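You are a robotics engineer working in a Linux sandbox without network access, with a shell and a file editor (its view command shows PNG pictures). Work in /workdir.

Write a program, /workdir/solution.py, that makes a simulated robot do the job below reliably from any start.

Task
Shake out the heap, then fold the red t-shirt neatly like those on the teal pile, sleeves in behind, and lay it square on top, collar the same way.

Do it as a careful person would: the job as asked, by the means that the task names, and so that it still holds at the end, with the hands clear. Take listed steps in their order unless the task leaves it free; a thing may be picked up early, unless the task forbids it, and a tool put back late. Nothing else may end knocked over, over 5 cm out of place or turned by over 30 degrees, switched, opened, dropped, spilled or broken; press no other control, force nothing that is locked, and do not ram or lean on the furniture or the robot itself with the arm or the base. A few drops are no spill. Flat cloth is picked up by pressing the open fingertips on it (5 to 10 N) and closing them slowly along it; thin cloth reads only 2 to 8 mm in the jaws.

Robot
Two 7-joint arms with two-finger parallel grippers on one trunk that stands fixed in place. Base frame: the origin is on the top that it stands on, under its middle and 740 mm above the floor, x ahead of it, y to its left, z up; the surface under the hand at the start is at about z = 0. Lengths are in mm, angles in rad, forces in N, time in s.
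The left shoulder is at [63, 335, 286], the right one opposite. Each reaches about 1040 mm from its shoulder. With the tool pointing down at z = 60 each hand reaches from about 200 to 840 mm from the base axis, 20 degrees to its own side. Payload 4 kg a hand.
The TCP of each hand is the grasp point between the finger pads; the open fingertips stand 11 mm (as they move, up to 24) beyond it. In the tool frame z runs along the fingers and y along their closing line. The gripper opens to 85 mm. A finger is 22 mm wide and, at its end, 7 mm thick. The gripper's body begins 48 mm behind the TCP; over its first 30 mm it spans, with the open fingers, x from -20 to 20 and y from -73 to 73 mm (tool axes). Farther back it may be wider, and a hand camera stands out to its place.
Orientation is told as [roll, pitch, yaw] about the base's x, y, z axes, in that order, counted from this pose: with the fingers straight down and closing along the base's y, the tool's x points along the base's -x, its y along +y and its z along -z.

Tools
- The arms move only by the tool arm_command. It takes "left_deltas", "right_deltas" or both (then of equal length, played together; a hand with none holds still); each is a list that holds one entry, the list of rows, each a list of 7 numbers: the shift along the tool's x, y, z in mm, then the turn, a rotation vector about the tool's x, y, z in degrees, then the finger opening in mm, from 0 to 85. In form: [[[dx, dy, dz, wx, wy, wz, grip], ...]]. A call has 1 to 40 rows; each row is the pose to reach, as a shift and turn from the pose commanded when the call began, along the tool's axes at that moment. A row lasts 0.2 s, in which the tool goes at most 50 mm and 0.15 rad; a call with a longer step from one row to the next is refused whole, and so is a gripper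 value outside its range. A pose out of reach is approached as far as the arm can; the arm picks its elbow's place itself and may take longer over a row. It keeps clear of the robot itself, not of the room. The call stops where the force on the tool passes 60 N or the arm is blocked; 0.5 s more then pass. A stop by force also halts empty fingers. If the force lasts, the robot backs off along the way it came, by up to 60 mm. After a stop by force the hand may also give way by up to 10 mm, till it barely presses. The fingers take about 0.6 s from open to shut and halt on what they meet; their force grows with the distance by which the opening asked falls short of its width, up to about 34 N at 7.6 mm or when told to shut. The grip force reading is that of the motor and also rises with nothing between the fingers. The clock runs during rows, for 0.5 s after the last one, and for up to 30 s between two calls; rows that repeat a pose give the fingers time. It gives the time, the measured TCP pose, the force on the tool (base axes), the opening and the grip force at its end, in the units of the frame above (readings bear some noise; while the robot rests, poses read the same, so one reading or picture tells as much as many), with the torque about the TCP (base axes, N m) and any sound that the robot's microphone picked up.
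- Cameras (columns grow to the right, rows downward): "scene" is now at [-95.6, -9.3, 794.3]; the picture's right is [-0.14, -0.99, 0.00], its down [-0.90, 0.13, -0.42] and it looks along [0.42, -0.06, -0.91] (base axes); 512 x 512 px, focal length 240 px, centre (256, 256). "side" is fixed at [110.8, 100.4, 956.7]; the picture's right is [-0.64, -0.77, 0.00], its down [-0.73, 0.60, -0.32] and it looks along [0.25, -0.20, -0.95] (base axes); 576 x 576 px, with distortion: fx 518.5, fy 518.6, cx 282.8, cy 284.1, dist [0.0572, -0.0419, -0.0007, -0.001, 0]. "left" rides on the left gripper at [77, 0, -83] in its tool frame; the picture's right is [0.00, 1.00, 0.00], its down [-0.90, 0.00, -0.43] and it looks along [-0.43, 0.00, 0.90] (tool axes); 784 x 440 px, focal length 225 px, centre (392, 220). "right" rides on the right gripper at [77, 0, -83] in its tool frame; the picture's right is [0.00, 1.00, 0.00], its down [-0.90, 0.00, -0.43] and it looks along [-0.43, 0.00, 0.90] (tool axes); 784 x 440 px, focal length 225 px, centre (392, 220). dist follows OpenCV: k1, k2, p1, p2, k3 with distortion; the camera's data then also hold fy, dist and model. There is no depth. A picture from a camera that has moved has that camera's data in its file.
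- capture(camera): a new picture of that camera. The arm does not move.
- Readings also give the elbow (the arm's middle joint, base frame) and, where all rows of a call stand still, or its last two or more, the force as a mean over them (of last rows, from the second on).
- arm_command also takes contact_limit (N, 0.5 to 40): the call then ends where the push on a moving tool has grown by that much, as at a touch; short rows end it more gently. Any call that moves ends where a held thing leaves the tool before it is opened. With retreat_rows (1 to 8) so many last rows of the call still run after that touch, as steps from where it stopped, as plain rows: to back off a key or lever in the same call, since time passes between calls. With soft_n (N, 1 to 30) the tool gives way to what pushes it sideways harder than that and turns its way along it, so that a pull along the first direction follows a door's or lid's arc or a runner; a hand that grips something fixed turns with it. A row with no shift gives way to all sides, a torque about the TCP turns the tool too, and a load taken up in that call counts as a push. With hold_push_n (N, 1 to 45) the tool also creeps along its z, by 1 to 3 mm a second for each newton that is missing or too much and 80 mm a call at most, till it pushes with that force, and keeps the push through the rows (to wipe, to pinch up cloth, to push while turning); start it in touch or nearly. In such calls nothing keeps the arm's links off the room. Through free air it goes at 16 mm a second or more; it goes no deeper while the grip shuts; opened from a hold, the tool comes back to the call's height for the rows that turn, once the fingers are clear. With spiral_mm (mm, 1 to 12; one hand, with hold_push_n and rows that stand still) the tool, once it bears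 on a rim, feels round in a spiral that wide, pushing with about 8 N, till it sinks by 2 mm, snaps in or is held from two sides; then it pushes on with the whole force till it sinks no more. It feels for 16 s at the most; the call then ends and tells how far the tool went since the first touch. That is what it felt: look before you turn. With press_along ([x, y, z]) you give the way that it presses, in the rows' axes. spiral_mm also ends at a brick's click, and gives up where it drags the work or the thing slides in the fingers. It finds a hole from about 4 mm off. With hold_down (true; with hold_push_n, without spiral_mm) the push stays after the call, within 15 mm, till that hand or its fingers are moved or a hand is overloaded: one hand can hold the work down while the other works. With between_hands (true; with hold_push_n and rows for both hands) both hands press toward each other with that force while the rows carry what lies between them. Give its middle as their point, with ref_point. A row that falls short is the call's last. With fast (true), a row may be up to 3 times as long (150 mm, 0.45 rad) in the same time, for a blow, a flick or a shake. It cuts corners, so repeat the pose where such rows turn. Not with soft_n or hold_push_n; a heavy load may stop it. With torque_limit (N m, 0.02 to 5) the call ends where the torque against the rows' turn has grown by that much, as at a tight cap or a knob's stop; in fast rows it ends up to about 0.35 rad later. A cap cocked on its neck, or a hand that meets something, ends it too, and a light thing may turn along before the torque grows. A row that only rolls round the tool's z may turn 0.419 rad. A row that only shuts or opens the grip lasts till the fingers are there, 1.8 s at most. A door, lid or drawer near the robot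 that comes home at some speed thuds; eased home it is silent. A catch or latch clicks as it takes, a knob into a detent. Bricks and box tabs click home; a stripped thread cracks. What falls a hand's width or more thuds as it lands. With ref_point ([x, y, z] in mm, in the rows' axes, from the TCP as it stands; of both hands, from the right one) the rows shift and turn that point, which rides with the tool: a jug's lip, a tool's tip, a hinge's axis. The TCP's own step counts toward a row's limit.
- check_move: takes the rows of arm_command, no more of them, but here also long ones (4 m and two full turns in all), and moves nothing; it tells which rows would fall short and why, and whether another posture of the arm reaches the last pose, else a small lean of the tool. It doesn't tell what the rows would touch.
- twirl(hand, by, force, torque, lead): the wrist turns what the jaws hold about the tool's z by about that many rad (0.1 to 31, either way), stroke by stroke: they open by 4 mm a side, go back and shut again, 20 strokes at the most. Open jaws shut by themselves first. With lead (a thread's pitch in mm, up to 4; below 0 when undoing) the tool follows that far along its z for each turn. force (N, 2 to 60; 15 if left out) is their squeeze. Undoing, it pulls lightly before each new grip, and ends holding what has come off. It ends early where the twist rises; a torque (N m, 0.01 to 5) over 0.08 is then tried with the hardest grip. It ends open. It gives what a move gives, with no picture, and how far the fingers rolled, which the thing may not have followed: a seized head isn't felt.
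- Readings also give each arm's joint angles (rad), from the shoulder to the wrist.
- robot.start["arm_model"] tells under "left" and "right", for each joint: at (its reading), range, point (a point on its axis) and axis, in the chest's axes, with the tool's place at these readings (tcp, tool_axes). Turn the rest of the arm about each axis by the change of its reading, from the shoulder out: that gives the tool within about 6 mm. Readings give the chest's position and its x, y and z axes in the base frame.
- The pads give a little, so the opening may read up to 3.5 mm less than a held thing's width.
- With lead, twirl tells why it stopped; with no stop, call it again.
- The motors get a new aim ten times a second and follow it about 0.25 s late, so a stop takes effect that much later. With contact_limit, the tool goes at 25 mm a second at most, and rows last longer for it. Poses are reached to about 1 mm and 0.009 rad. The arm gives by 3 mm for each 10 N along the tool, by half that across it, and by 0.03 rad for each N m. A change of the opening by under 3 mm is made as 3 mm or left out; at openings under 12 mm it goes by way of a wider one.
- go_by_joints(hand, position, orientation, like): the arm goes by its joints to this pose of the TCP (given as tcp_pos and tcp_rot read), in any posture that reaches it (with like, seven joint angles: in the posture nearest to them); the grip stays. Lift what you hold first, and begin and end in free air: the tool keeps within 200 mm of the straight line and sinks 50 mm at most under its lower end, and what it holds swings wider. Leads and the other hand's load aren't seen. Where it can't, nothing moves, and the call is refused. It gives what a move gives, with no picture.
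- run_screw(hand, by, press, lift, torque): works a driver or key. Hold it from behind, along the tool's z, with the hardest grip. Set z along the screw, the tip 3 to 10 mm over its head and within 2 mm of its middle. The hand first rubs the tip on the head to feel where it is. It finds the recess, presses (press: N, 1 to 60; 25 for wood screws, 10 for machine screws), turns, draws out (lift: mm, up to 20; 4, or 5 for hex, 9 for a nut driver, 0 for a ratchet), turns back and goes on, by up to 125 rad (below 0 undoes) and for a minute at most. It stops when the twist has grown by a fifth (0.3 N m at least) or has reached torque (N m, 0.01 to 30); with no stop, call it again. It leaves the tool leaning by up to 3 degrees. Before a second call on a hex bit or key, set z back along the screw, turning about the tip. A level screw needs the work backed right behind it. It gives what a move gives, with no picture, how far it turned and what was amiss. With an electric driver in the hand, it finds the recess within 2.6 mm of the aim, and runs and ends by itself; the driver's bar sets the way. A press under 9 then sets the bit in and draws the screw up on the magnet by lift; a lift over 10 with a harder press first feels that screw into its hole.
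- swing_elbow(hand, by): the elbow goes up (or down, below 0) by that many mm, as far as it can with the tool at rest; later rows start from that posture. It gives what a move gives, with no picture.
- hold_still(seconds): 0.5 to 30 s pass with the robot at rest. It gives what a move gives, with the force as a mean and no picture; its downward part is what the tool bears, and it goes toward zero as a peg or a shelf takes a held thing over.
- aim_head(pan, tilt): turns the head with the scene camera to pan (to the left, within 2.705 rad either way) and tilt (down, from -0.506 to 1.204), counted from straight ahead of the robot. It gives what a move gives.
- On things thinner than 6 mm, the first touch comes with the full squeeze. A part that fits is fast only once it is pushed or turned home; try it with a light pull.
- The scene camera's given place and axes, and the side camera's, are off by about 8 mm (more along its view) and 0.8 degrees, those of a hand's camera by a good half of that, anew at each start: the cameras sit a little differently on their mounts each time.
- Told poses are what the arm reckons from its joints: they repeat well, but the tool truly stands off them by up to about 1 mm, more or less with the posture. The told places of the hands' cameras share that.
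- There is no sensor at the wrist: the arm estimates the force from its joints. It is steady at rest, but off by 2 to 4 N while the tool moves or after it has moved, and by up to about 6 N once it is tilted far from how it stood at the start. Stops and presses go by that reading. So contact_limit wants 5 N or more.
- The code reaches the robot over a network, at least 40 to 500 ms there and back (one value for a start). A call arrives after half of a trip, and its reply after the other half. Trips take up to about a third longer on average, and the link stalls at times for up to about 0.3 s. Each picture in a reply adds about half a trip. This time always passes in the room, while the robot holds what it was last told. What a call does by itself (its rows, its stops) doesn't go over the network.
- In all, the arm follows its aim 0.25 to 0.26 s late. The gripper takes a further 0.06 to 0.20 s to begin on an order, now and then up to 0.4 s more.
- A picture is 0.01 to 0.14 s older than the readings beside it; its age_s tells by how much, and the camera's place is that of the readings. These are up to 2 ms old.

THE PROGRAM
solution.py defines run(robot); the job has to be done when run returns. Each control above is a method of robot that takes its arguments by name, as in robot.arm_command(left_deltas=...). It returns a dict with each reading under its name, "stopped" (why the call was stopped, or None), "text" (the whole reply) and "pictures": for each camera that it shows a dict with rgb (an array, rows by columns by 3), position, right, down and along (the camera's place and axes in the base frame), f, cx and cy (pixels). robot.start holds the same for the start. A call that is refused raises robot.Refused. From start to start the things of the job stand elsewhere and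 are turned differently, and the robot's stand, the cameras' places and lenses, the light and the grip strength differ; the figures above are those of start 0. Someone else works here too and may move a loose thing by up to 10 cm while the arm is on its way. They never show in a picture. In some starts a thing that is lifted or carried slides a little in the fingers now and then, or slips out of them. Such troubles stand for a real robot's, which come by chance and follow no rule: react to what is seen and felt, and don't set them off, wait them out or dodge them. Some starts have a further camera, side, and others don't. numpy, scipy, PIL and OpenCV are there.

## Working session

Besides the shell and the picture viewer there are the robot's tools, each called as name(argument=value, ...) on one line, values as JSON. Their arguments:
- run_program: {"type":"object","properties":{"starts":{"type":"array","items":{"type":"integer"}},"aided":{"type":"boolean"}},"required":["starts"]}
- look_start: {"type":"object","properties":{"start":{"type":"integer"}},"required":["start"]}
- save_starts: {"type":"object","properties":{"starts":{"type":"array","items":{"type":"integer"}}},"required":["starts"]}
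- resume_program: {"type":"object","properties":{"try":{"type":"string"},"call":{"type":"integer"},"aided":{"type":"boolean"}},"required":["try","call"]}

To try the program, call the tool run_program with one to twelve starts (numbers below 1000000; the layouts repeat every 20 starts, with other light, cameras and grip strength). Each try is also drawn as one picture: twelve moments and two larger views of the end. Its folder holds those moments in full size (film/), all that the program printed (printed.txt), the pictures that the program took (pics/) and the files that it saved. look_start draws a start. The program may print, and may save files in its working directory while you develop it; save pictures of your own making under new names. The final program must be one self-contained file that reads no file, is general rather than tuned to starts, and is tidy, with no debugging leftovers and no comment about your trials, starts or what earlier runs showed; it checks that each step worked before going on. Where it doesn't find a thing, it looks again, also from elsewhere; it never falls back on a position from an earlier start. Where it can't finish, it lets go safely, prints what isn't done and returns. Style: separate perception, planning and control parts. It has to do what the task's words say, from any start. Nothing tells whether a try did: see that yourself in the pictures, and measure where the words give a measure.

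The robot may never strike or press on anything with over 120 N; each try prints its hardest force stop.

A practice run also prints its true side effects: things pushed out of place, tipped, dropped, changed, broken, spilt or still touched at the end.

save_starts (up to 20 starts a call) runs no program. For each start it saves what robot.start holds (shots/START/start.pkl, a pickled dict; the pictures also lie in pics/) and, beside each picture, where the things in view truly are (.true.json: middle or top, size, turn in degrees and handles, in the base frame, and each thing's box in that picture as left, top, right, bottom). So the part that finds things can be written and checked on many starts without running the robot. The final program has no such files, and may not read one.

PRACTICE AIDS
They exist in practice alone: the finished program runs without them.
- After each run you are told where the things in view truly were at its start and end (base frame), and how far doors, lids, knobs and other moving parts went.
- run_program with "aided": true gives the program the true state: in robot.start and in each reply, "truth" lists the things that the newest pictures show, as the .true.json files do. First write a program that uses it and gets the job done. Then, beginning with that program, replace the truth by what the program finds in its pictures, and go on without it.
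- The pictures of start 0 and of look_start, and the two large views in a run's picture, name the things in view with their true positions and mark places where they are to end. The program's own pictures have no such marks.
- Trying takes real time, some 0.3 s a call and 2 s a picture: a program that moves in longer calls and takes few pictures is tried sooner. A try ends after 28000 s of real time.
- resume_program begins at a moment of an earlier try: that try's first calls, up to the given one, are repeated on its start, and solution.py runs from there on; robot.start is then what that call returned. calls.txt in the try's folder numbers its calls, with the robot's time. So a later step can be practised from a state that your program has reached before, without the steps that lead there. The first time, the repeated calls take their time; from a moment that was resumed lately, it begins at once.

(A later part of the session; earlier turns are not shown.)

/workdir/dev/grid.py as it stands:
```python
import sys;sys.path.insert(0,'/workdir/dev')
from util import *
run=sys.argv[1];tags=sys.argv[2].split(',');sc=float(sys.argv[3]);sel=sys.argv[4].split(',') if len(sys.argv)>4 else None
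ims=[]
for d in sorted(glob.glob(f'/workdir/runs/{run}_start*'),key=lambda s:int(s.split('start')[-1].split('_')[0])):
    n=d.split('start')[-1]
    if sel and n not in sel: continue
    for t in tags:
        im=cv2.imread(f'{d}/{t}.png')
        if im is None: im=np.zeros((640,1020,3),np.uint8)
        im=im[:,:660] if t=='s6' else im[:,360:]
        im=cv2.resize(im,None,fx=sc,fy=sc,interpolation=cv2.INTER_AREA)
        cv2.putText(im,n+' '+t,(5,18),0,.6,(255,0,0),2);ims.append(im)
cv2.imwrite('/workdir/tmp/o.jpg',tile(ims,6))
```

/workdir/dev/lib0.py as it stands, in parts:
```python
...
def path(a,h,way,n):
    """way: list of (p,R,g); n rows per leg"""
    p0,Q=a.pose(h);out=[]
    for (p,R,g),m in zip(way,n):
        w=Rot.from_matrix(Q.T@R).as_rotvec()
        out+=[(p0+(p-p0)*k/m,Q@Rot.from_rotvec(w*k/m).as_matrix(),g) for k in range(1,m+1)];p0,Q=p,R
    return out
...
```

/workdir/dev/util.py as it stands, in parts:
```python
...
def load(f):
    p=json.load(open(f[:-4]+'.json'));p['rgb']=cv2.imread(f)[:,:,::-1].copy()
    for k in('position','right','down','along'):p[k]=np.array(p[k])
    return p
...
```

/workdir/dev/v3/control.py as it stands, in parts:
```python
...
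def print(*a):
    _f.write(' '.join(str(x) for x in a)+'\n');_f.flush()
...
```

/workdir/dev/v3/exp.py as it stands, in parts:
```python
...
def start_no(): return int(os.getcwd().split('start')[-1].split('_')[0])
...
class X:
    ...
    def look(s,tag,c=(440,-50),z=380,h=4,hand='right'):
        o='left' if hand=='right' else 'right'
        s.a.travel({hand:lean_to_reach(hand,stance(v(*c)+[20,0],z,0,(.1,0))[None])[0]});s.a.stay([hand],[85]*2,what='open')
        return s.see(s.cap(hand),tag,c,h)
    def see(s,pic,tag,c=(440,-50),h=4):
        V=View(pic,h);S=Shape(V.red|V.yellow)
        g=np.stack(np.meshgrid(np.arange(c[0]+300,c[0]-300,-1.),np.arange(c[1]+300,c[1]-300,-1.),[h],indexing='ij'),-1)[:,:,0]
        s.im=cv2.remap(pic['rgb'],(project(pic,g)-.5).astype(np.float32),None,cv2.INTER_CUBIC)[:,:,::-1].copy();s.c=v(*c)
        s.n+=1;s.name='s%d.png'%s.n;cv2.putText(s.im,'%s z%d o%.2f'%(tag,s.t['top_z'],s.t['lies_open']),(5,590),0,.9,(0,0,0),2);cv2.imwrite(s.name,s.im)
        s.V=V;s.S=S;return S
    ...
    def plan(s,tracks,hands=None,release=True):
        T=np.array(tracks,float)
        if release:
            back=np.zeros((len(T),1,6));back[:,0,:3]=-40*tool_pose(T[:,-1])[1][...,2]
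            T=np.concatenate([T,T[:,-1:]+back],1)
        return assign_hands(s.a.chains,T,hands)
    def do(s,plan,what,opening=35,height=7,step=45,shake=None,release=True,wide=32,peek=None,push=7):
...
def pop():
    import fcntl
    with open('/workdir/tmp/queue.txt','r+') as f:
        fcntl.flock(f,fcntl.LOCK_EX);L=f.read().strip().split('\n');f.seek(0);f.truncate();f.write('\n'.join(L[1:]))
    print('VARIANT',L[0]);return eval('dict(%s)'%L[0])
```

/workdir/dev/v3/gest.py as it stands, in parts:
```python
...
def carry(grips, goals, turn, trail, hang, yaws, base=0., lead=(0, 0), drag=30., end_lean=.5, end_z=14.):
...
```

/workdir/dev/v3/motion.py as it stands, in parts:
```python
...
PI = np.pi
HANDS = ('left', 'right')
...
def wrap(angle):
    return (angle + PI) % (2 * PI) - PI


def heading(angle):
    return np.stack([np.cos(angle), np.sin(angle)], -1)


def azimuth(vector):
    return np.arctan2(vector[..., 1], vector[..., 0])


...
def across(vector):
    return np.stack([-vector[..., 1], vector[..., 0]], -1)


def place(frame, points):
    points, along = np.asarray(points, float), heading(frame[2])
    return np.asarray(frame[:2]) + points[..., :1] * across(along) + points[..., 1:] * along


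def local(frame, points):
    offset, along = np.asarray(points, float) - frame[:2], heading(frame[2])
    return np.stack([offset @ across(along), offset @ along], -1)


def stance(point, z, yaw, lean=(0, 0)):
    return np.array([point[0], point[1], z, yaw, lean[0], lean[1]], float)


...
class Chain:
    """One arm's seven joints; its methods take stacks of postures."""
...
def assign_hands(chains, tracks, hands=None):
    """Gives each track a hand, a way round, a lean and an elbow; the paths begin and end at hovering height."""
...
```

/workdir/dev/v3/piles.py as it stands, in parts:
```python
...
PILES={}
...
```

```bash
cd /workdir; cat dev/v3/last.py dev/v3/grid.py dev/v3/piles.py; cat runs/013_start0/log.txt | grep -v '^      q' | cut -c1-220 | tail -45; ls runs/013_start0; ls runs | tail -30
```

```text
import sys,glob,cv2,numpy as np
rows=[]
for r in sys.argv[1:]:
    d=glob.glob(f'/workdir/runs/{r}_start*')[0]
    sc=sorted(glob.glob(d+'/pics/*_scene.png'));ss=sorted(glob.glob(d+'/s[0-9].png'))
    ims=[cv2.resize(cv2.imread(sc[-1])[100:350,60:310],(600,600),interpolation=cv2.INTER_CUBIC)] if sc else []
    rows.append(np.vstack(ims+[cv2.imread(ss[-1])]))
cv2.imwrite('/workdir/tmp/o.jpg',cv2.resize(np.hstack(rows),None,fx=.7,fy=.7,interpolation=cv2.INTER_AREA))
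import sys;sys.path.insert(0,'/workdir/dev')
from util import *
run=sys.argv[1];sc=float(sys.argv[2]);n=int(sys.argv[3]);sel=sys.argv[4].split(',') if len(sys.argv)>4 and sys.argv[4]!='-' else None
first=int(sys.argv[5]) if len(sys.argv)>5 else 1
ims=[]
for d in sorted(glob.glob(f'/workdir/runs/{run}_start*'),key=lambda s:int(s.split('start')[-1].split('_')[0])):
    k=d.split('start')[-1]
    if sel and k not in sel: continue
    for t in range(first,60):
        if not os.path.exists(f'{d}/s{t}.png'): break
        im=cv2.resize(cv2.imread(f'{d}/s{t}.png'),None,fx=sc,fy=sc,interpolation=cv2.INTER_AREA)
        cv2.putText(im,'%s.%d'%(k,t),(5,18),0,.6,(255,0,0),2);ims.append(im)
cv2.imwrite('/workdir/tmp/o.jpg',tile(ims,n),[cv2.IMWRITE_JPEG_QUALITY,85])
import json,glob,numpy as np
PILES={}
for n in range(20):
    for f in glob.glob(f'/workdir/shots/{n}/pics/*.true.json'):
        for t in json.load(open(f))['things']:
            if 'neck' not in t and t['centre'][2]>25: PILES[n]=(t['centre'][0],t['centre'][1],t['yaw'])
PILES.update({0:(342,458,103),3:(334,429,110),6:(341,444,86),16:(352,387,107),17:(351,417,64),18:(346,386,108)})
#54 joints left[ 0.48  1.07  0.    0.62 -0.11  1.36  0.99] real 4.4 clk 166.6  l [674, -31, 143] F[-1, -2, 1] w32.1/0.1 r [458, -50, 404] F[0, 1, 0] w84.9/0.0
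#55 joints right[-0.6   0.91 -1.3   1.75  0.93  1.25  0.23] real 4.4 clk 170.5  l [674, -30, 144] F[-1, -2, 1] w32.1/0.1 r [496, -276, 144] F[0, -2, -1] w84.9/0.0
#56 down 4 real 5.7 clk 172.1  l [674, -30, 31] F[-1, 0, -1] w27.9/0.1 r [496, -276, 31] F[2, 0, 1] w27.6/0.0
#57 press 2 real 9.0 clk 173.1  l [675, -30, 27] F[0, 0, 4] w27.9/0.7 r [496, -277, 27] F[1, 0, 2] w27.6/0.1
#58 pinch 2 real 70.1 clk 178.9  l [676, -32, 28] F[-3, 0, 7] w2.7/14.0 r [496, -276, 26] F[1, 0, 7] w2.7/33.7
#59 ease 3 real 21.9 clk 180.2  l [675, -31, 28] F[-1, -2, 1] w2.7/13.5 r [495, -276, 30] F[1, 1, 0] w2.7/33.7
#60 over 16 real 41.4 clk 184.0  l [469, 51, 39] F[-1, 0, 0] w2.4/13.8 r [417, -241, 32] F[1, 2, 1] w2.4/33.6
#61 release 4 real 16.6 clk 185.8  l [447, 59, 72] F[-3, -3, -2] w31.5/0.1 r [394, -232, 65] F[2, 2, 0] w32.4/0.0
#62 rise 2 real 6.5 clk 186.8  l [447, 60, 139] F[1, -2, -3] w31.5/0.2 r [395, -232, 140] F[1, 3, -1] w32.4/0.0
#63 joints left[-0.33  0.36  0.    1.65  0.    1.12  0.03] real 4.3 clk 191.2  l [470, 470, 234] F[-2, 0, 0] w31.5/0.1 r [395, -232, 139] F[1, 3, -2] w32.4/0.0
#64 joints right[ 0.65  0.36  0.    1.11  0.06  1.59 -0.65] real 6.1 clk 195.6  l [470, 470, 234] F[-1, 0, 0] w31.5/0.0 r [458, -50, 404] F[1, 1, -1] w32.4/0.0
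#65 open 2 real 1.7 clk 197.1  l [470, 470, 234] F[-1, 0, 0] w31.5/0.1 r [458, -50, 404] F[1, 1, -1] w84.9/0.0
#66 right {'own_corners': [[401.0, -258.0, 10.0], [334.0, -224.0, 8.0], [546.0, 48.0, 14.0], [498.0, 59.0, 31.0]], 'neck': [513.0, 145.0, 2.0], 'lies_open': 0.52, 'top_z': 43.0, 'corners': [[442.0, 174.0, 15.0], [282.0, 
collar [(np.float64(2.4962192126111917), array([520.23333581, 150.60396774,  -1.96732603]), np.float64(108.0))] [514.31362595 155.87264896  -1.95791677]
GESTURE H ['right', 'left'] clearance 36 cost 7
#67 joints right[ 0.6   1.15 -0.    0.46 -0.19  1.65 -1.  ] real 4.2 clk 200.3  l [470, 470, 234] F[-1, 0, 0] w31.5/0.1 r [572, 92, 143] F[0, 0, -1] w84.9/0.1
#68 joints left[ 0.22  0.44 -0.3   1.92  0.2   0.71 -0.24] real 3.1 clk 202.7  l [444, 145, 143] F[-1, 2, 0] w31.5/0.1 r [572, 91, 143] F[-1, 0, -1] w84.9/0.1
#69 down 4 real 9.5 clk 204.6  l [444, 146, 32] F[-3, -1, 1] w40.5/0.1 r [573, 92, 31] F[0, -1, -1] w39.9/0.7
#70 press 2 real 8.2 clk 205.6  l [444, 146, 28] F[-2, -2, 1] w40.8/0.2 r [573, 92, 29] F[-1, -4, 4] w40.5/1.2
#71 pinch 2 real 72.7 clk 211.4  l [446, 144, 28] F[-1, -2, 8] w4.5/33.6 r [572, 94, 30] F[-1, -1, 8] w3.9/11.2
#72 ease 3 real 15.2 clk 212.6  l [445, 145, 31] F[0, -1, 0] w4.5/33.7 r [572, 93, 31] F[0, 0, 2] w3.9/10.1
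#73 H 16 real 39.0 clk 216.6  l [314, -195, 50] F[-2, -1, 1] w3.9/33.2 r [440, -257, 46] F[-2, -2, -1] w3.6/8.9
#74 release 4 real 17.4 clk 218.4  l [307, -212, 86] F[-2, -2, -1] w36.0/0.0 r [433, -274, 82] F[-1, -3, -1] w35.7/0.0
#75 rise 2 real 8.1 clk 219.4  l [308, -212, 143] F[-3, -2, -2] w36.0/0.1 r [434, -275, 138] F[-2, -3, -1] w35.7/0.1
#76 joints left[-0.33  0.36  0.    1.65  0.    1.12  0.03] real 5.8 clk 224.1  l [470, 470, 234] F[-1, -2, -2] w36.0/0.1 r [434, -275, 138] F[-2, -3, -2] w35.7/0.1
#77 joints right[ 0.5   0.17  0.    1.76  0.05  1.13 -0.52] real 3.8 clk 227.7  l [470, 470, 234] F[-1, -2, -2] w36.0/0.0 r [410, -154, 284] F[0, 1, 0] w35.7/0.0
#78 open 2 real 1.6 clk 229.3  l [470, 470, 234] F[-1, -2, -2] w36.0/0.0 r [410, -154, 284] F[0, 1, 0] w84.9/0.0
#79 right {'own_corners': [[415.0, -248.0, 9.0], [339.0, -212.0, 5.0], [440.0, -219.0, 18.0], [406.0, -208.0, 5.0]], 'neck': [359.0, -263.0, 2.0], 'lies_open': 0.28, 'top_z': 38.0, 'corners': [[350.0, -35.0, 17.0], [280.
GESTURE C ['left', 'right'] clearance 35 cost 25
#80 joints right[-0.33  0.36  0.    1.65 -0.    1.12  0.03] real 3.9 clk 233.3  l [470, 470, 234] F[-1, -2, -2] w36.0/0.1 r [470, -470, 234] F[-1, -2, -1] w84.9/0.1
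#81 joints left[ 0.89  0.72 -0.6   1.58  0.89  0.86 -1.5 ] real 5.9 clk 238.6  l [310, -197, 143] F[-2, -2, 0] w36.0/0.0 r [470, -470, 234] F[-1, -2, 0] w84.9/0.1
#82 joints right[-0.02  0.42 -0.3   1.94  0.17  0.8  -0.76] real 3.4 clk 241.7  l [311, -197, 142] F[-2, -2, 0] w36.0/0.1 r [440, -252, 144] F[2, -1, 0] w84.9/0.1
#83 down 4 real 6.8 clk 243.2  l [311, -197, 36] F[-3, -2, 0] w39.9/0.1 r [440, -252, 38] F[-1, -1, 0] w40.5/0.1
#84 press 2 real 9.9 clk 244.3  l [312, -198, 34] F[-3, 0, 2] w39.9/0.5 r [440, -252, 33] F[-1, -1, 0] w40.5/0.5
#85 pinch 2 real 84.0 clk 250.1  l [314, -200, 34] F[0, -2, 7] w8.1/16.4 r [441, -252, 33] F[-1, -1, 7] w7.5/12.1
#86 ease 3 real 20.0 clk 251.3  l [314, -199, 35] F[-1, -1, 2] w7.5/14.9 r [440, -253, 36] F[0, 0, 1] w6.9/10.1
#87 C 22 real 66.6 clk 256.9  l [440, 552, 269] F[-3, -2, 0] w6.9/11.2 r [464, 409, 265] F[-2, 0, -2] w5.7/5.6
#88 scene {'own_corners': [[323.0, 521.0, 43.0], [435.0, 536.0, 217.0], [459.0, 502.0, 121.0], [432.0, 484.0, 189.0]], 'neck': [435.0, 488.0, 226.0], 'lies_open': 0.19, 'top_z': 265.0, 'corners': [[508.0, 618.0, 105.0], 
#89 C 10 real 33.5 clk 259.8  l [247, 510, 90] F[0, -1, 1] w6.9/11.3 r [279, 371, 92] F[0, 0, 0] w5.7/5.7
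#90 release 4 real 15.4 clk 261.6  l [228, 507, 125] F[0, -3, 1] w41.7/0.0 r [260, 367, 126] F[-1, -1, -2] w42.3/0.0
#91 rise 1 real 1.0 clk 262.4  l [229, 507, 156] F[-1, -2, 1] w41.7/0.2 r [260, 367, 156] F[-2, 0, -2] w42.3/0.0
#92 joints right[-0.33  0.36  0.    1.65 -0.    1.12  0.03] real 7.7 clk 271.2  l [229, 507, 156] F[0, -2, 0] w41.7/0.2 r [470, -470, 234] F[-1, 0, 0] w42.3/0.0
#93 joints left[-0.45 -0.    0.    1.88 -0.05  1.17  0.47] real 6.3 clk 276.8  l [360, 458, 304] F[-2, 1, 0] w41.7/0.0 r [470, -470, 234] F[-1, 0, 0] w42.3/0.2
#94 open 2 real 1.4 clk 278.2  l [360, 458, 304] F[-1, 1, 0] w85.2/0.1 r [470, -470, 234] F[-1, 0, 0] w42.3/0.1
#95 left {'own_corners': [[308.0, 517.0, 43.0], [282.0, 505.0, 47.0], [373.0, 470.0, 63.0], [323.0, 468.0, 43.0]], 'neck': [259.0, 453.0, 43.0], 'lies_open': 0.26, 'top_z': 102.0, 'corners': [[388.0, 604.0, 86.0], [232.0
calls.txt
film
film.png
log.txt
pics
printed.txt
s1.png
s2.png
s3.png
s4.png
s5.png
s6.png
solution.py
009_start4
009_start5
009_start6
009_start7
010_start0
010_start10
010_start12
010_start14
010_start16
010_start17
010_start18
010_start3
010_start4
010_start5
010_start6
010_start7
011_start17
012_start17
013_start0
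013_start10
013_start12
013_start14
013_start16
013_start17
013_start18
013_start3
013_start4
013_start5
013_start6
013_start7
```

```bash
cd /workdir; python3 dev/v3/grid.py 013_start0 .6 4 2>&1 | tail -3; python3 - <<'E'
import cv2,glob,numpy as np
fs=sorted(glob.glob('/workdir/runs/013_start0/s*.png'))
print(fs)
ims=[cv2.imread(f) for f in fs]
while len(ims)%3: ims.append(ims[0]*0)
cv2.imwrite('/workdir/tmp/o.jpg',np.vstack([np.hstack(ims[i:i+3]) for i in range(0,len(ims),3)]))
E
```

```text
  File "/workdir/dev/util.py", line 21, in tile
    h=max(i.shape[0] for i in ims);w=max(i.shape[1] for i in ims)
ValueError: max() iterable argument is empty
['/workdir/runs/013_start0/s1.png', '/workdir/runs/013_start0/s2.png', '/workdir/runs/013_start0/s3.png', '/workdir/runs/013_start0/s4.png', '/workdir/runs/013_start0/s5.png', '/workdir/runs/013_start0/s6.png']
```

View /workdir/tmp/o.jpg

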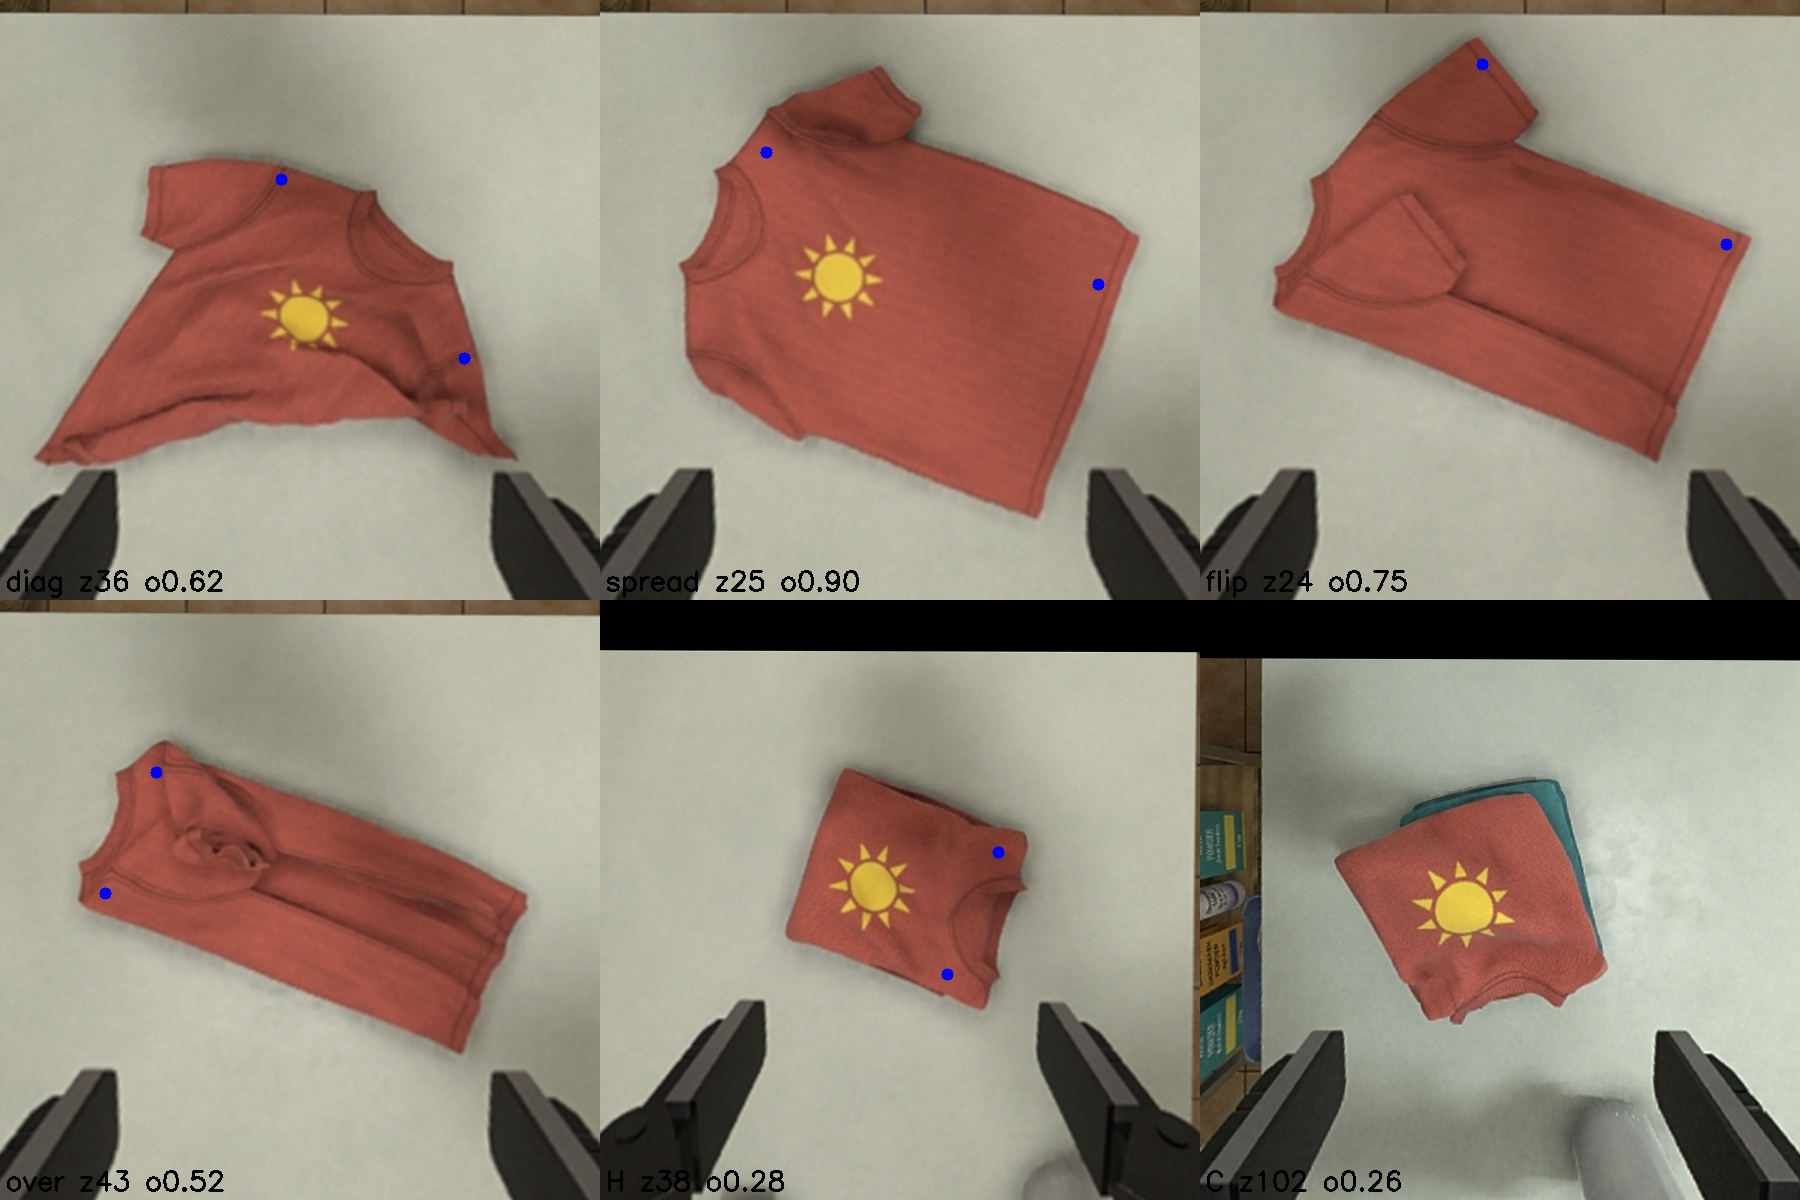

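```bash
cd /workdir; cat >> dev/v3/gest.py <<'E'


def slide(grips, goals, lead, final_lead, yaws, base=42., lift=60., clear=30., end_z=16., end_lean=.5, run_in=230., depth=90.):
    """Tracks that draw a flat bundle by its leading edge over the table and up onto a pile."""
    start, end = grips.mean(0), goals.mean(0)
    first, last = azimuth(lead), azimuth(final_lead)
    gate = end - final_lead * run_in
    middle = start - lead * depth
    way = azimuth(gate - final_lead * depth - middle)
    way = first + wrap(way - first)
    last = way + wrap(last - way)
    steps = [(start, 0, first, 0), (start + lead * 5, lift * .6, first, .4)]
    steps += [(middle + heading(way) * 70 * s + heading(first + (way - first) * s) * (depth + 10), lift, first + (way - first) * s, 1) for s in (.33, .66, 1)]
    steps += [(gate - final_lead * depth - heading(way) * 70 * (1 - s) + heading(way + (last - way) * s) * depth, lift + (base + clear - lift) * s, way + (last - way) * s, 1) for s in (0, .5, 1)]
    steps += [(end - final_lead * 40, base + clear, last, 1), (end, base + end_z, last, 1)]
    tracks = []
    for grip, goal, yaw in zip(grips, goals, yaws):
        a, b = local((*start, first), grip), local((*end, last), goal)
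        tracks.append([stance(place((*p, t), a + (b - a) * min(1, i / 4)), z, yaw + t - first, -heading(t) * end_lean * k)
                       for i, (p, z, t, k) in enumerate(steps)])
    return np.array(tracks)
E
cat > solution.py <<'E'
import sys; sys.path.insert(0,'/workdir/dev/v3')
from exp import *
from exp import print
from piles import PILES
def run(robot):
    try: main(robot)
    except Exception: print(traceback.format_exc())
def box(S,th):
    r=cv2.minAreaRect(S.points.astype(np.float32));t=th+wrap((np.radians(r[2])-th)*4)/4
    q=local((0,0,t),S.points);lo,hi=np.percentile(q,[.5,99.5],axis=0)
    return np.r_[place((0,0,t),((lo[0]+hi[0])/2,lo[1])),t],hi-lo+2
def main(robot):
    x=X(robot);n=start_no();P=pop();print(P)
    px_,py_,yaw=PILES[n];pc=v(px_,py_);pa=np.radians(yaw+90);pu=heading(pa);g=np.r_[pc+pu*114,pa+PI]
    x.see(robot.start['pictures']['right'],'H',(393,-154),15)
    h,(W,L)=box(x.S,1.17);print(h,W,L);th=h[2];dv=heading(th);av=across(dv);o=(229-L)/2;gav=across(-pu)
    k=P['k'];op=P.get('op',45);ins=P.get('ins',10);kw=P.get('kw',{})
    if k=='S':
        G=v((W/2-ins,62),(W/2-ins,L-28));T=slide(place(h,G),place(g,G+[P.get('ov',3),o]),av,gav,[th]*2,**kw)
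    elif k=='F':
        G=v((60,L-ins),(-60,L-ins));T=slide(place(h,G),place(g,G+[0,o+P.get('ov',3)]),dv,-pu,[th+PI/2]*2,**kw)
    elif k=='Sh':
        G=v((W/2-ins,62),(W/2-ins,L-28))
        T=carry(place(h,G),place(g,G+[3,o]),wrap(g[2]-th),-gav,170,[th]*2,base=42,drag=10,lead=av*.3,end_z=18,end_lean=.5)
    elif k=='Cs':
        G=v((W/2-ins,62),(ins-W/2,62))
        T=carry(place(h,G),place(g,G+[0,o]),wrap(g[2]-th),-pu,165,[th]*2,base=42,drag=10,lead=-dv*.3,end_z=20,end_lean=.3)
    pl=x.plan(T);print(pl.margin,pl.cost)
    x.do(pl,k,opening=op,height=P.get('hh',14),wide=42,push=P.get('push',7),peek=P.get('peek',7))
    x.look(k,pc,z=280,h=55,hand='left');print(box(x.S,g[2]),g)
E
cat > /tmp/chk.py <<'E'
import sys; sys.path.insert(0,'/workdir/dev/v3')
import pickle,os
os.chdir('/workdir/tmp')
from motion import *
from gest import *
st=pickle.load(open('/workdir/shots/0/start.pkl','rb'));ch={h:Chain(h,st) for h in HANDS}
v=lambda *a:np.array(a,float)
h=v(360,-265,1.2);W,L=180,212;th=h[2];dv=heading(th);av=across(dv);pc=v(342,458);pa=np.radians(193);pu=heading(pa);g=np.r_[pc+pu*114,pa+PI];gav=across(-pu);o=8;ins=10
np.set_printoptions(precision=1,suppress=True,linewidth=200)
G=v((W/2-ins,62),(W/2-ins,L-28));T=slide(place(h,G),place(g,G+[3,o]),av,gav,[th]*2);print(np.hstack(T));p=assign_hands(ch,T);print(p.margin,p.cost)
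G=v((60,L-ins),(-60,L-ins));T=slide(place(h,G),place(g,G+[0,o+3]),dv,-pu,[th+PI/2]*2);print(np.hstack(T));p=assign_hands(ch,T);print(p.margin,p.cost)
G=v((W/2-ins,62),(W/2-ins,L-28));T=carry(place(h,G),place(g,G+[3,o]),wrap(g[2]-th),-gav,170,[th]*2,base=42,drag=10,lead=av*.3,end_z=18,end_lean=.5);p=assign_hands(ch,T);print(p.margin,p.cost)
G=v((W/2-ins,62),(ins-W/2,62));T=carry(place(h,G),place(g,G+[0,o]),wrap(g[2]-th),-pu,165,[th]*2,base=42,drag=10,lead=-dv*.3,end_z=20,end_lean=.3);p=assign_hands(ch,T);print(p.margin,p.cost)
E
python3 /tmp/chk.py
```

```text
[[ 307.9 -178.2    0.     1.2    0.    -0.   352.1  -64.5    0.     1.2    0.    -0. ]
 [ 303.2 -176.4   36.     1.2    0.2   -0.1  347.5  -62.7   36.     1.2    0.2   -0.1]
 [ 299.4 -105.6   60.     0.8    0.4   -0.3  383.9  -17.6   60.     0.8    0.4   -0.3]
 [ 317.7  -40.5   60.     0.4    0.2   -0.5  429.6    8.3   60.     0.4    0.2   -0.5]
 [ 352.    15.7   60.     0.     0.    -0.5  474.    16.3   60.     0.     0.    -0.5]
 [ 350.8  250.6   60.     0.     0.    -0.5  472.8  251.2   60.     0.     0.    -0.5]
 [ 341.   278.2   66.     0.1    0.1   -0.5  462.2  292.4   66.     0.1    0.1   -0.5]
 [ 332.2  304.9   72.     0.2    0.1   -0.5  451.1  332.3   72.     0.2    0.1   -0.5]
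 [ 289.5  490.    72.     0.2    0.1   -0.5  408.3  517.4   72.     0.2    0.1   -0.5]
 [ 280.5  529.    58.     0.2    0.1   -0.5  399.3  556.4   58.     0.2    0.1   -0.5]]
16.752270787282807 73.49979629741111
[[377.3 -55.    0.    2.8  -0.   -0.  489.1 -98.5   0.    2.8  -0.   -0. ]
 [379.1 -50.3  36.    2.8  -0.1  -0.2 490.9 -93.8  36.    2.8  -0.1  -0.2]
 [340.9 -34.3  60.    3.   -0.1  -0.5 460.3 -46.3  60.    3.   -0.1  -0.5]
 [304.5 -30.6  60.    3.3   0.1  -0.5 422.7 -10.3  60.    3.3   0.1  -0.5]
 [272.8 -33.5  60.    3.6   0.2  -0.5 380.9  18.6  60.    3.6   0.2  -0.5]
 [ 63.9 400.3  60.    3.6   0.2  -0.5 172.  452.3  60.    3.6   0.2  -0.5]
 [126.7 483.9  66.    2.7  -0.2  -0.5 234.9 431.9  66.    2.7  -0.2  -0.5]
 [200.9 487.   72.    1.8  -0.5  -0.1 227.9 370.1  72.    1.8  -0.5  -0.1]
 [386.  529.7  72.    1.8  -0.5  -0.1 413.  412.8  72.    1.8  -0.5  -0.1]
 [425.  538.7  58.    1.8  -0.5  -0.1 452.  421.8  58.    1.8  -0.5  -0.1]]
-55.931281232997506 779.6177303415392
17.669920559143183 50.392621550428736
31.555648803710938 9.965579893772233
```

```bash
cd /workdir; cat > tmp/queue.txt <<'E'
k='S',op=45,ins=10,kw=dict(end_lean=.1)
k='Sh',op=45,ins=10,peek=4
k='Cs',op=45,ins=10,peek=4
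E
```

```text
(no output)
```

resume_program(try="013_start0", call=79, aided=true)

```text
start 0: the program ran to its end; ended at 225 s after 0 calls; force stops 0; side effects: none; picture: runs/014_start0/film.png
truly, at the start (base frame, mm): small red t-shirt middle [196.0, -40.0, 33.0], its own corners (two of the hem, then the upper outer ends) [[121.0, -44.0, 2.0], [182.0, -39.0, 2.0], [236.0, -142.0, 1.0], [141.0, 30.0, 1.0]], the middle of its top edge [279.0, -53.0, 9.0], 19% lying open
truly, at the end (base frame, mm): small red t-shirt middle [405.0, -163.0, 12.0], its own corners (two of the hem, then the upper outer ends) [[411.0, -249.0, 10.0], [341.0, -215.0, 5.0], [446.0, -227.0, 15.0], [417.0, -218.0, 7.0]], the middle of its top edge [357.0, -269.0, 5.0], 29% lying open; folded teal t-shirt middle [342.0, 458.0, 31.0], turned 103.0 degrees; folded teal t-shirt middle [343.0, 448.0, 10.0], turned 101.0 degrees
```

resume_program(try="013_start0", call=79, aided=true)

```text
start 0: the program ran to its end; ended at 225 s after 0 calls; force stops 0; side effects: none; picture: runs/015_start0/film.png
truly, at the start (base frame, mm): small red t-shirt middle [196.0, -40.0, 33.0], its own corners (two of the hem, then the upper outer ends) [[121.0, -44.0, 2.0], [182.0, -39.0, 2.0], [236.0, -142.0, 1.0], [141.0, 30.0, 1.0]], the middle of its top edge [279.0, -53.0, 9.0], 19% lying open
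truly, at the end (base frame, mm): small red t-shirt middle [405.0, -163.0, 12.0], its own corners (two of the hem, then the upper outer ends) [[411.0, -249.0, 10.0], [341.0, -215.0, 5.0], [446.0, -227.0, 15.0], [417.0, -218.0, 7.0]], the middle of its top edge [357.0, -269.0, 5.0], 29% lying open; folded teal t-shirt middle [342.0, 458.0, 31.0], turned 103.0 degrees; folded teal t-shirt middle [343.0, 448.0, 10.0], turned 101.0 degrees
```

resume_program(try="013_start0", call=79, aided=true)

```text
start 0: the program ran to its end; ended at 225 s after 0 calls; force stops 0; side effects: none; picture: runs/016_start0/film.png
truly, at the start (base frame, mm): small red t-shirt middle [196.0, -40.0, 33.0], its own corners (two of the hem, then the upper outer ends) [[121.0, -44.0, 2.0], [182.0, -39.0, 2.0], [236.0, -142.0, 1.0], [141.0, 30.0, 1.0]], the middle of its top edge [279.0, -53.0, 9.0], 19% lying open
truly, at the end (base frame, mm): small red t-shirt middle [405.0, -163.0, 12.0], its own corners (two of the hem, then the upper outer ends) [[411.0, -249.0, 10.0], [341.0, -215.0, 5.0], [446.0, -227.0, 15.0], [417.0, -218.0, 7.0]], the middle of its top edge [357.0, -269.0, 5.0], 29% lying open; folded teal t-shirt middle [342.0, 458.0, 31.0], turned 103.0 degrees; folded teal t-shirt middle [343.0, 448.0, 10.0], turned 101.0 degrees
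```

```bash
cd /workdir; python3 dev/v3/last.py 014 015 016; for r in 014 015 016; do grep -v '^      q' runs/${r}_start0*/log.txt | grep -v joints | cut -c1-260; done
```

```text
VARIANT k='S',op=45,ins=10,kw=dict(end_lean=.1)
{'k': 'S', 'op': 45, 'ins': 10, 'kw': {'end_lean': 0.1}}
Traceback (most recent call last):
  File "solution.py", line 6, in run
    try: main(robot)
         ~~~~^^^^^^^
  File "solution.py", line 15, in main
    x.see(robot.start['pictures']['right'],'H',(393,-154),15)
          ~~~~~~~~~~~~~~~~~~~~~~~^^^^^^^^^
KeyError: 'right'

VARIANT k='Sh',op=45,ins=10,peek=4
{'k': 'Sh', 'op': 45, 'ins': 10, 'peek': 4}
Traceback (most recent call last):
  File "solution.py", line 6, in run
    try: main(robot)
         ~~~~^^^^^^^
  File "solution.py", line 15, in main
    x.see(robot.start['pictures']['right'],'H',(393,-154),15)
          ~~~~~~~~~~~~~~~~~~~~~~~^^^^^^^^^
KeyError: 'right'

VARIANT k='Cs',op=45,ins=10,peek=4
{'k': 'Cs', 'op': 45, 'ins': 10, 'peek': 4}
Traceback (most recent call last):
  File "solution.py", line 6, in run
    try: main(robot)
         ~~~~^^^^^^^
  File "solution.py", line 15, in main
    x.see(robot.start['pictures']['right'],'H',(393,-154),15)
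          ~~~~~~~~~~~~~~~~~~~~~~~^^^^^^^^^
KeyError: 'right'
Traceback (most recent call last):
  File "/workdir/dev/v3/last.py", line 7, in <module>
    rows.append(np.vstack(ims+[cv2.imread(ss[-1])]))
                                          ~~^^^^
IndexError: list index out of range
```

View /workdir/tmp/o.jpg

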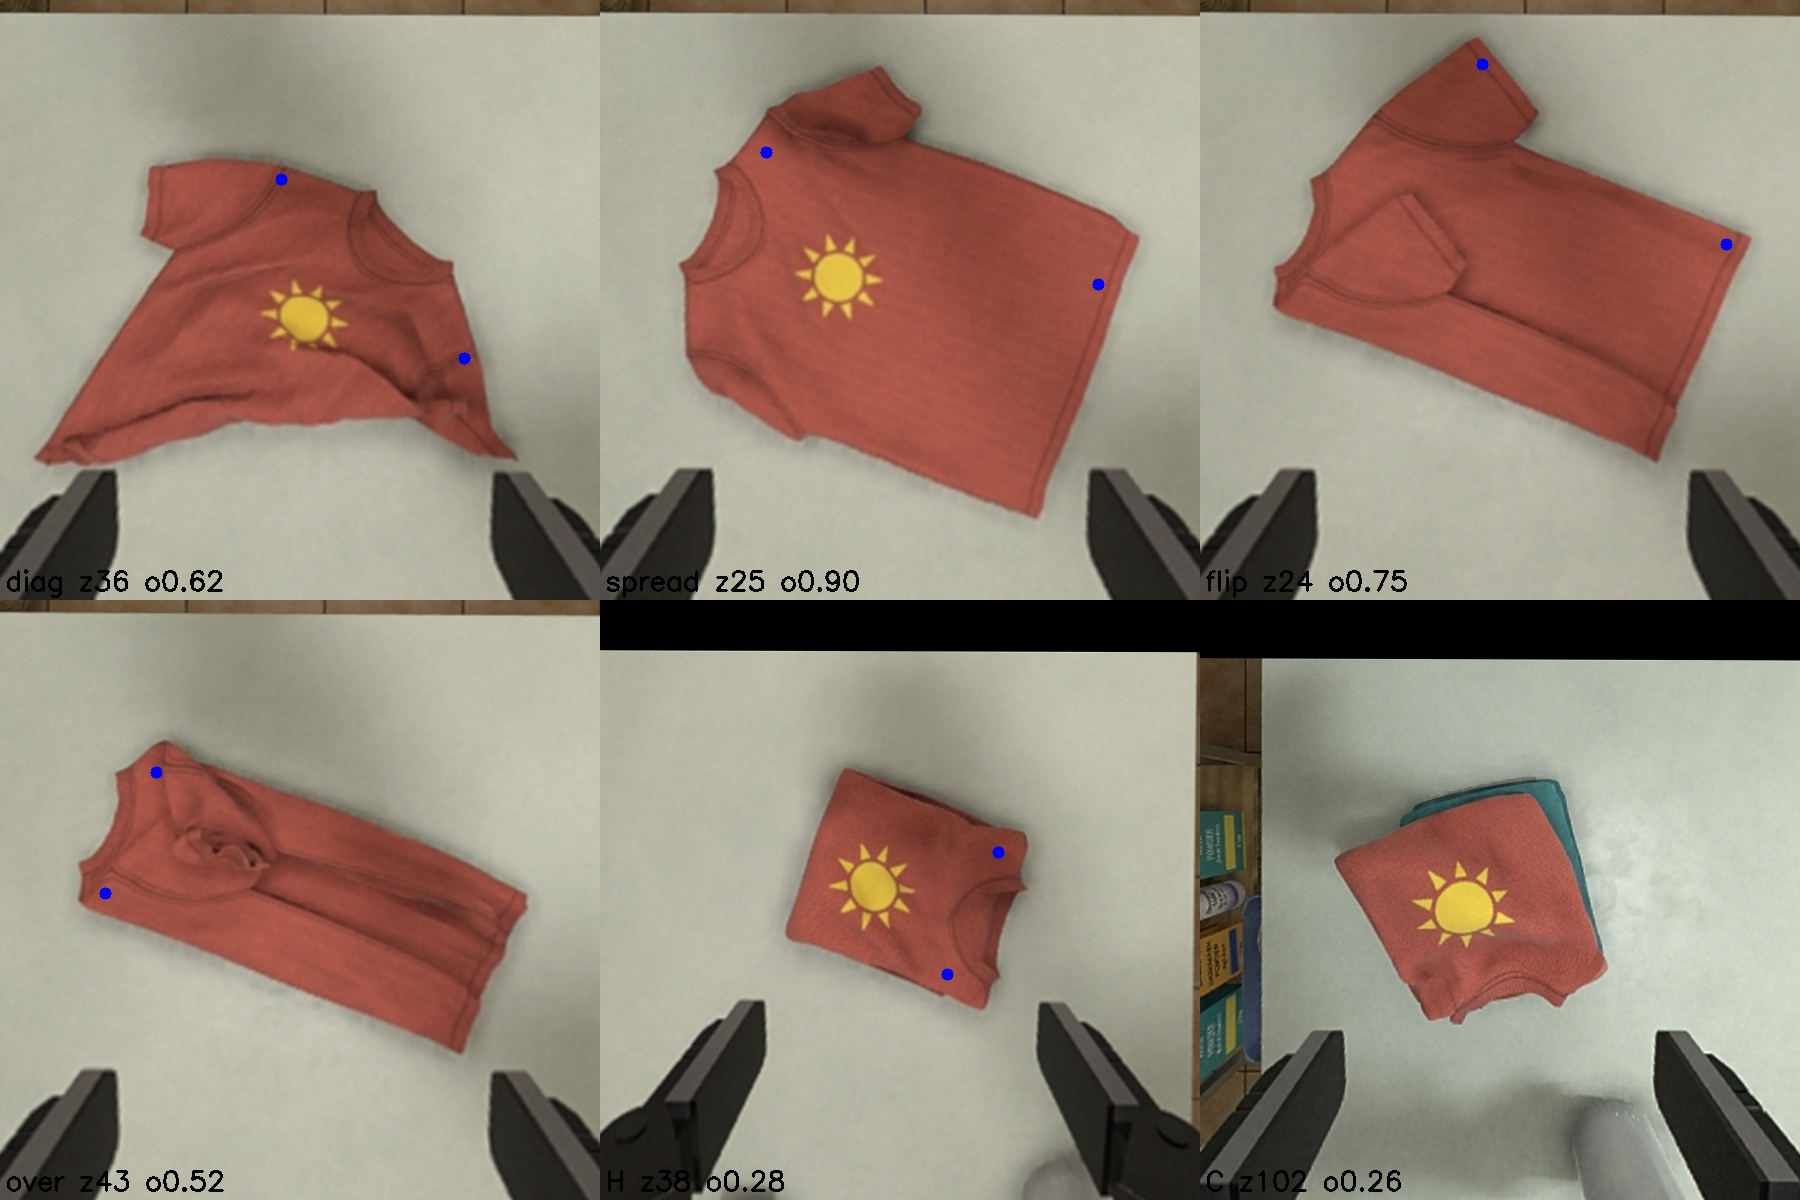

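```bash
cd /workdir; sed -n 76,84p runs/013_start0/calls.txt | cut -c1-150; sed -i "s/x.see(robot.start\['pictures'\]\['right'\],'H',(393,-154),15)/x.look('H',(393,-154),z=260,h=15)/" solution.py; cat > tmp/queue.txt <<'E'
k='S',op=45,ins=10,kw=dict(end_lean=.1)
k='Sh',op=45,ins=10,peek=4
k='Cs',op=45,ins=10,peek=4
E
```

```text
76 227.7 s go_by_joints
77 229.3 s arm_command
78 229.7 s capture
79 233.3 s go_by_joints
80 238.6 s go_by_joints
81 241.7 s go_by_joints
82 243.2 s arm_command
83 244.3 s arm_command
84 250.1 s arm_command
```

resume_program(try="013_start0", call=79, aided=true)

```text
start 0: the program ran to its end; ended at 273 s after 18 calls; force stops 0; side effects: none; picture: runs/017_start0/film.png
truly, at the start (base frame, mm): small red t-shirt middle [196.0, -40.0, 33.0], its own corners (two of the hem, then the upper outer ends) [[121.0, -44.0, 2.0], [182.0, -39.0, 2.0], [236.0, -142.0, 1.0], [141.0, 30.0, 1.0]], the middle of its top edge [279.0, -53.0, 9.0], 19% lying open
truly, at the end (base frame, mm): small red t-shirt middle [348.0, 473.0, 53.0], its own corners (two of the hem, then the upper outer ends) [[291.0, 409.0, 51.0], [279.0, 490.0, 47.0], [314.0, 408.0, 58.0], [316.0, 425.0, 49.0]], the middle of its top edge [231.0, 453.0, 43.0], 29% lying open; folded teal t-shirt middle [338.0, 479.0, 31.0], turned 103.0 degrees; folded teal t-shirt middle [342.0, 454.0, 10.0], turned 101.0 degrees
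```

resume_program(try="013_start0", call=79, aided=true)

```text
start 0: the program ran to its end; ended at 229 s after 3 calls; force stops 0; side effects: none; picture: runs/018_start0/film.png
truly, at the start (base frame, mm): small red t-shirt middle [196.0, -40.0, 33.0], its own corners (two of the hem, then the upper outer ends) [[121.0, -44.0, 2.0], [182.0, -39.0, 2.0], [236.0, -142.0, 1.0], [141.0, 30.0, 1.0]], the middle of its top edge [279.0, -53.0, 9.0], 19% lying open
truly, at the end (base frame, mm): small red t-shirt middle [405.0, -163.0, 12.0], its own corners (two of the hem, then the upper outer ends) [[411.0, -249.0, 10.0], [341.0, -215.0, 5.0], [446.0, -227.0, 15.0], [417.0, -218.0, 7.0]], the middle of its top edge [357.0, -269.0, 5.0], 29% lying open; folded teal t-shirt middle [342.0, 458.0, 31.0], turned 103.0 degrees; folded teal t-shirt middle [343.0, 448.0, 10.0], turned 101.0 degrees
```

resume_program(try="013_start0", call=79, aided=true)

```text
start 0: the program ran to its end; ended at 270 s after 19 calls; force stops 0; side effects: none; picture: runs/019_start0/film.png
truly, at the start (base frame, mm): small red t-shirt middle [196.0, -40.0, 33.0], its own corners (two of the hem, then the upper outer ends) [[121.0, -44.0, 2.0], [182.0, -39.0, 2.0], [236.0, -142.0, 1.0], [141.0, 30.0, 1.0]], the middle of its top edge [279.0, -53.0, 9.0], 19% lying open
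truly, at the end (base frame, mm): small red t-shirt middle [362.0, 472.0, 58.0], its own corners (two of the hem, then the upper outer ends) [[375.0, 561.0, 44.0], [307.0, 537.0, 47.0], [396.0, 517.0, 43.0], [403.0, 381.0, 42.0]], the middle of its top edge [251.0, 445.0, 43.0], 29% lying open; folded teal t-shirt middle [342.0, 458.0, 31.0], turned 103.0 degrees; folded teal t-shirt middle [343.0, 448.0, 10.0], turned 101.0 degrees
```

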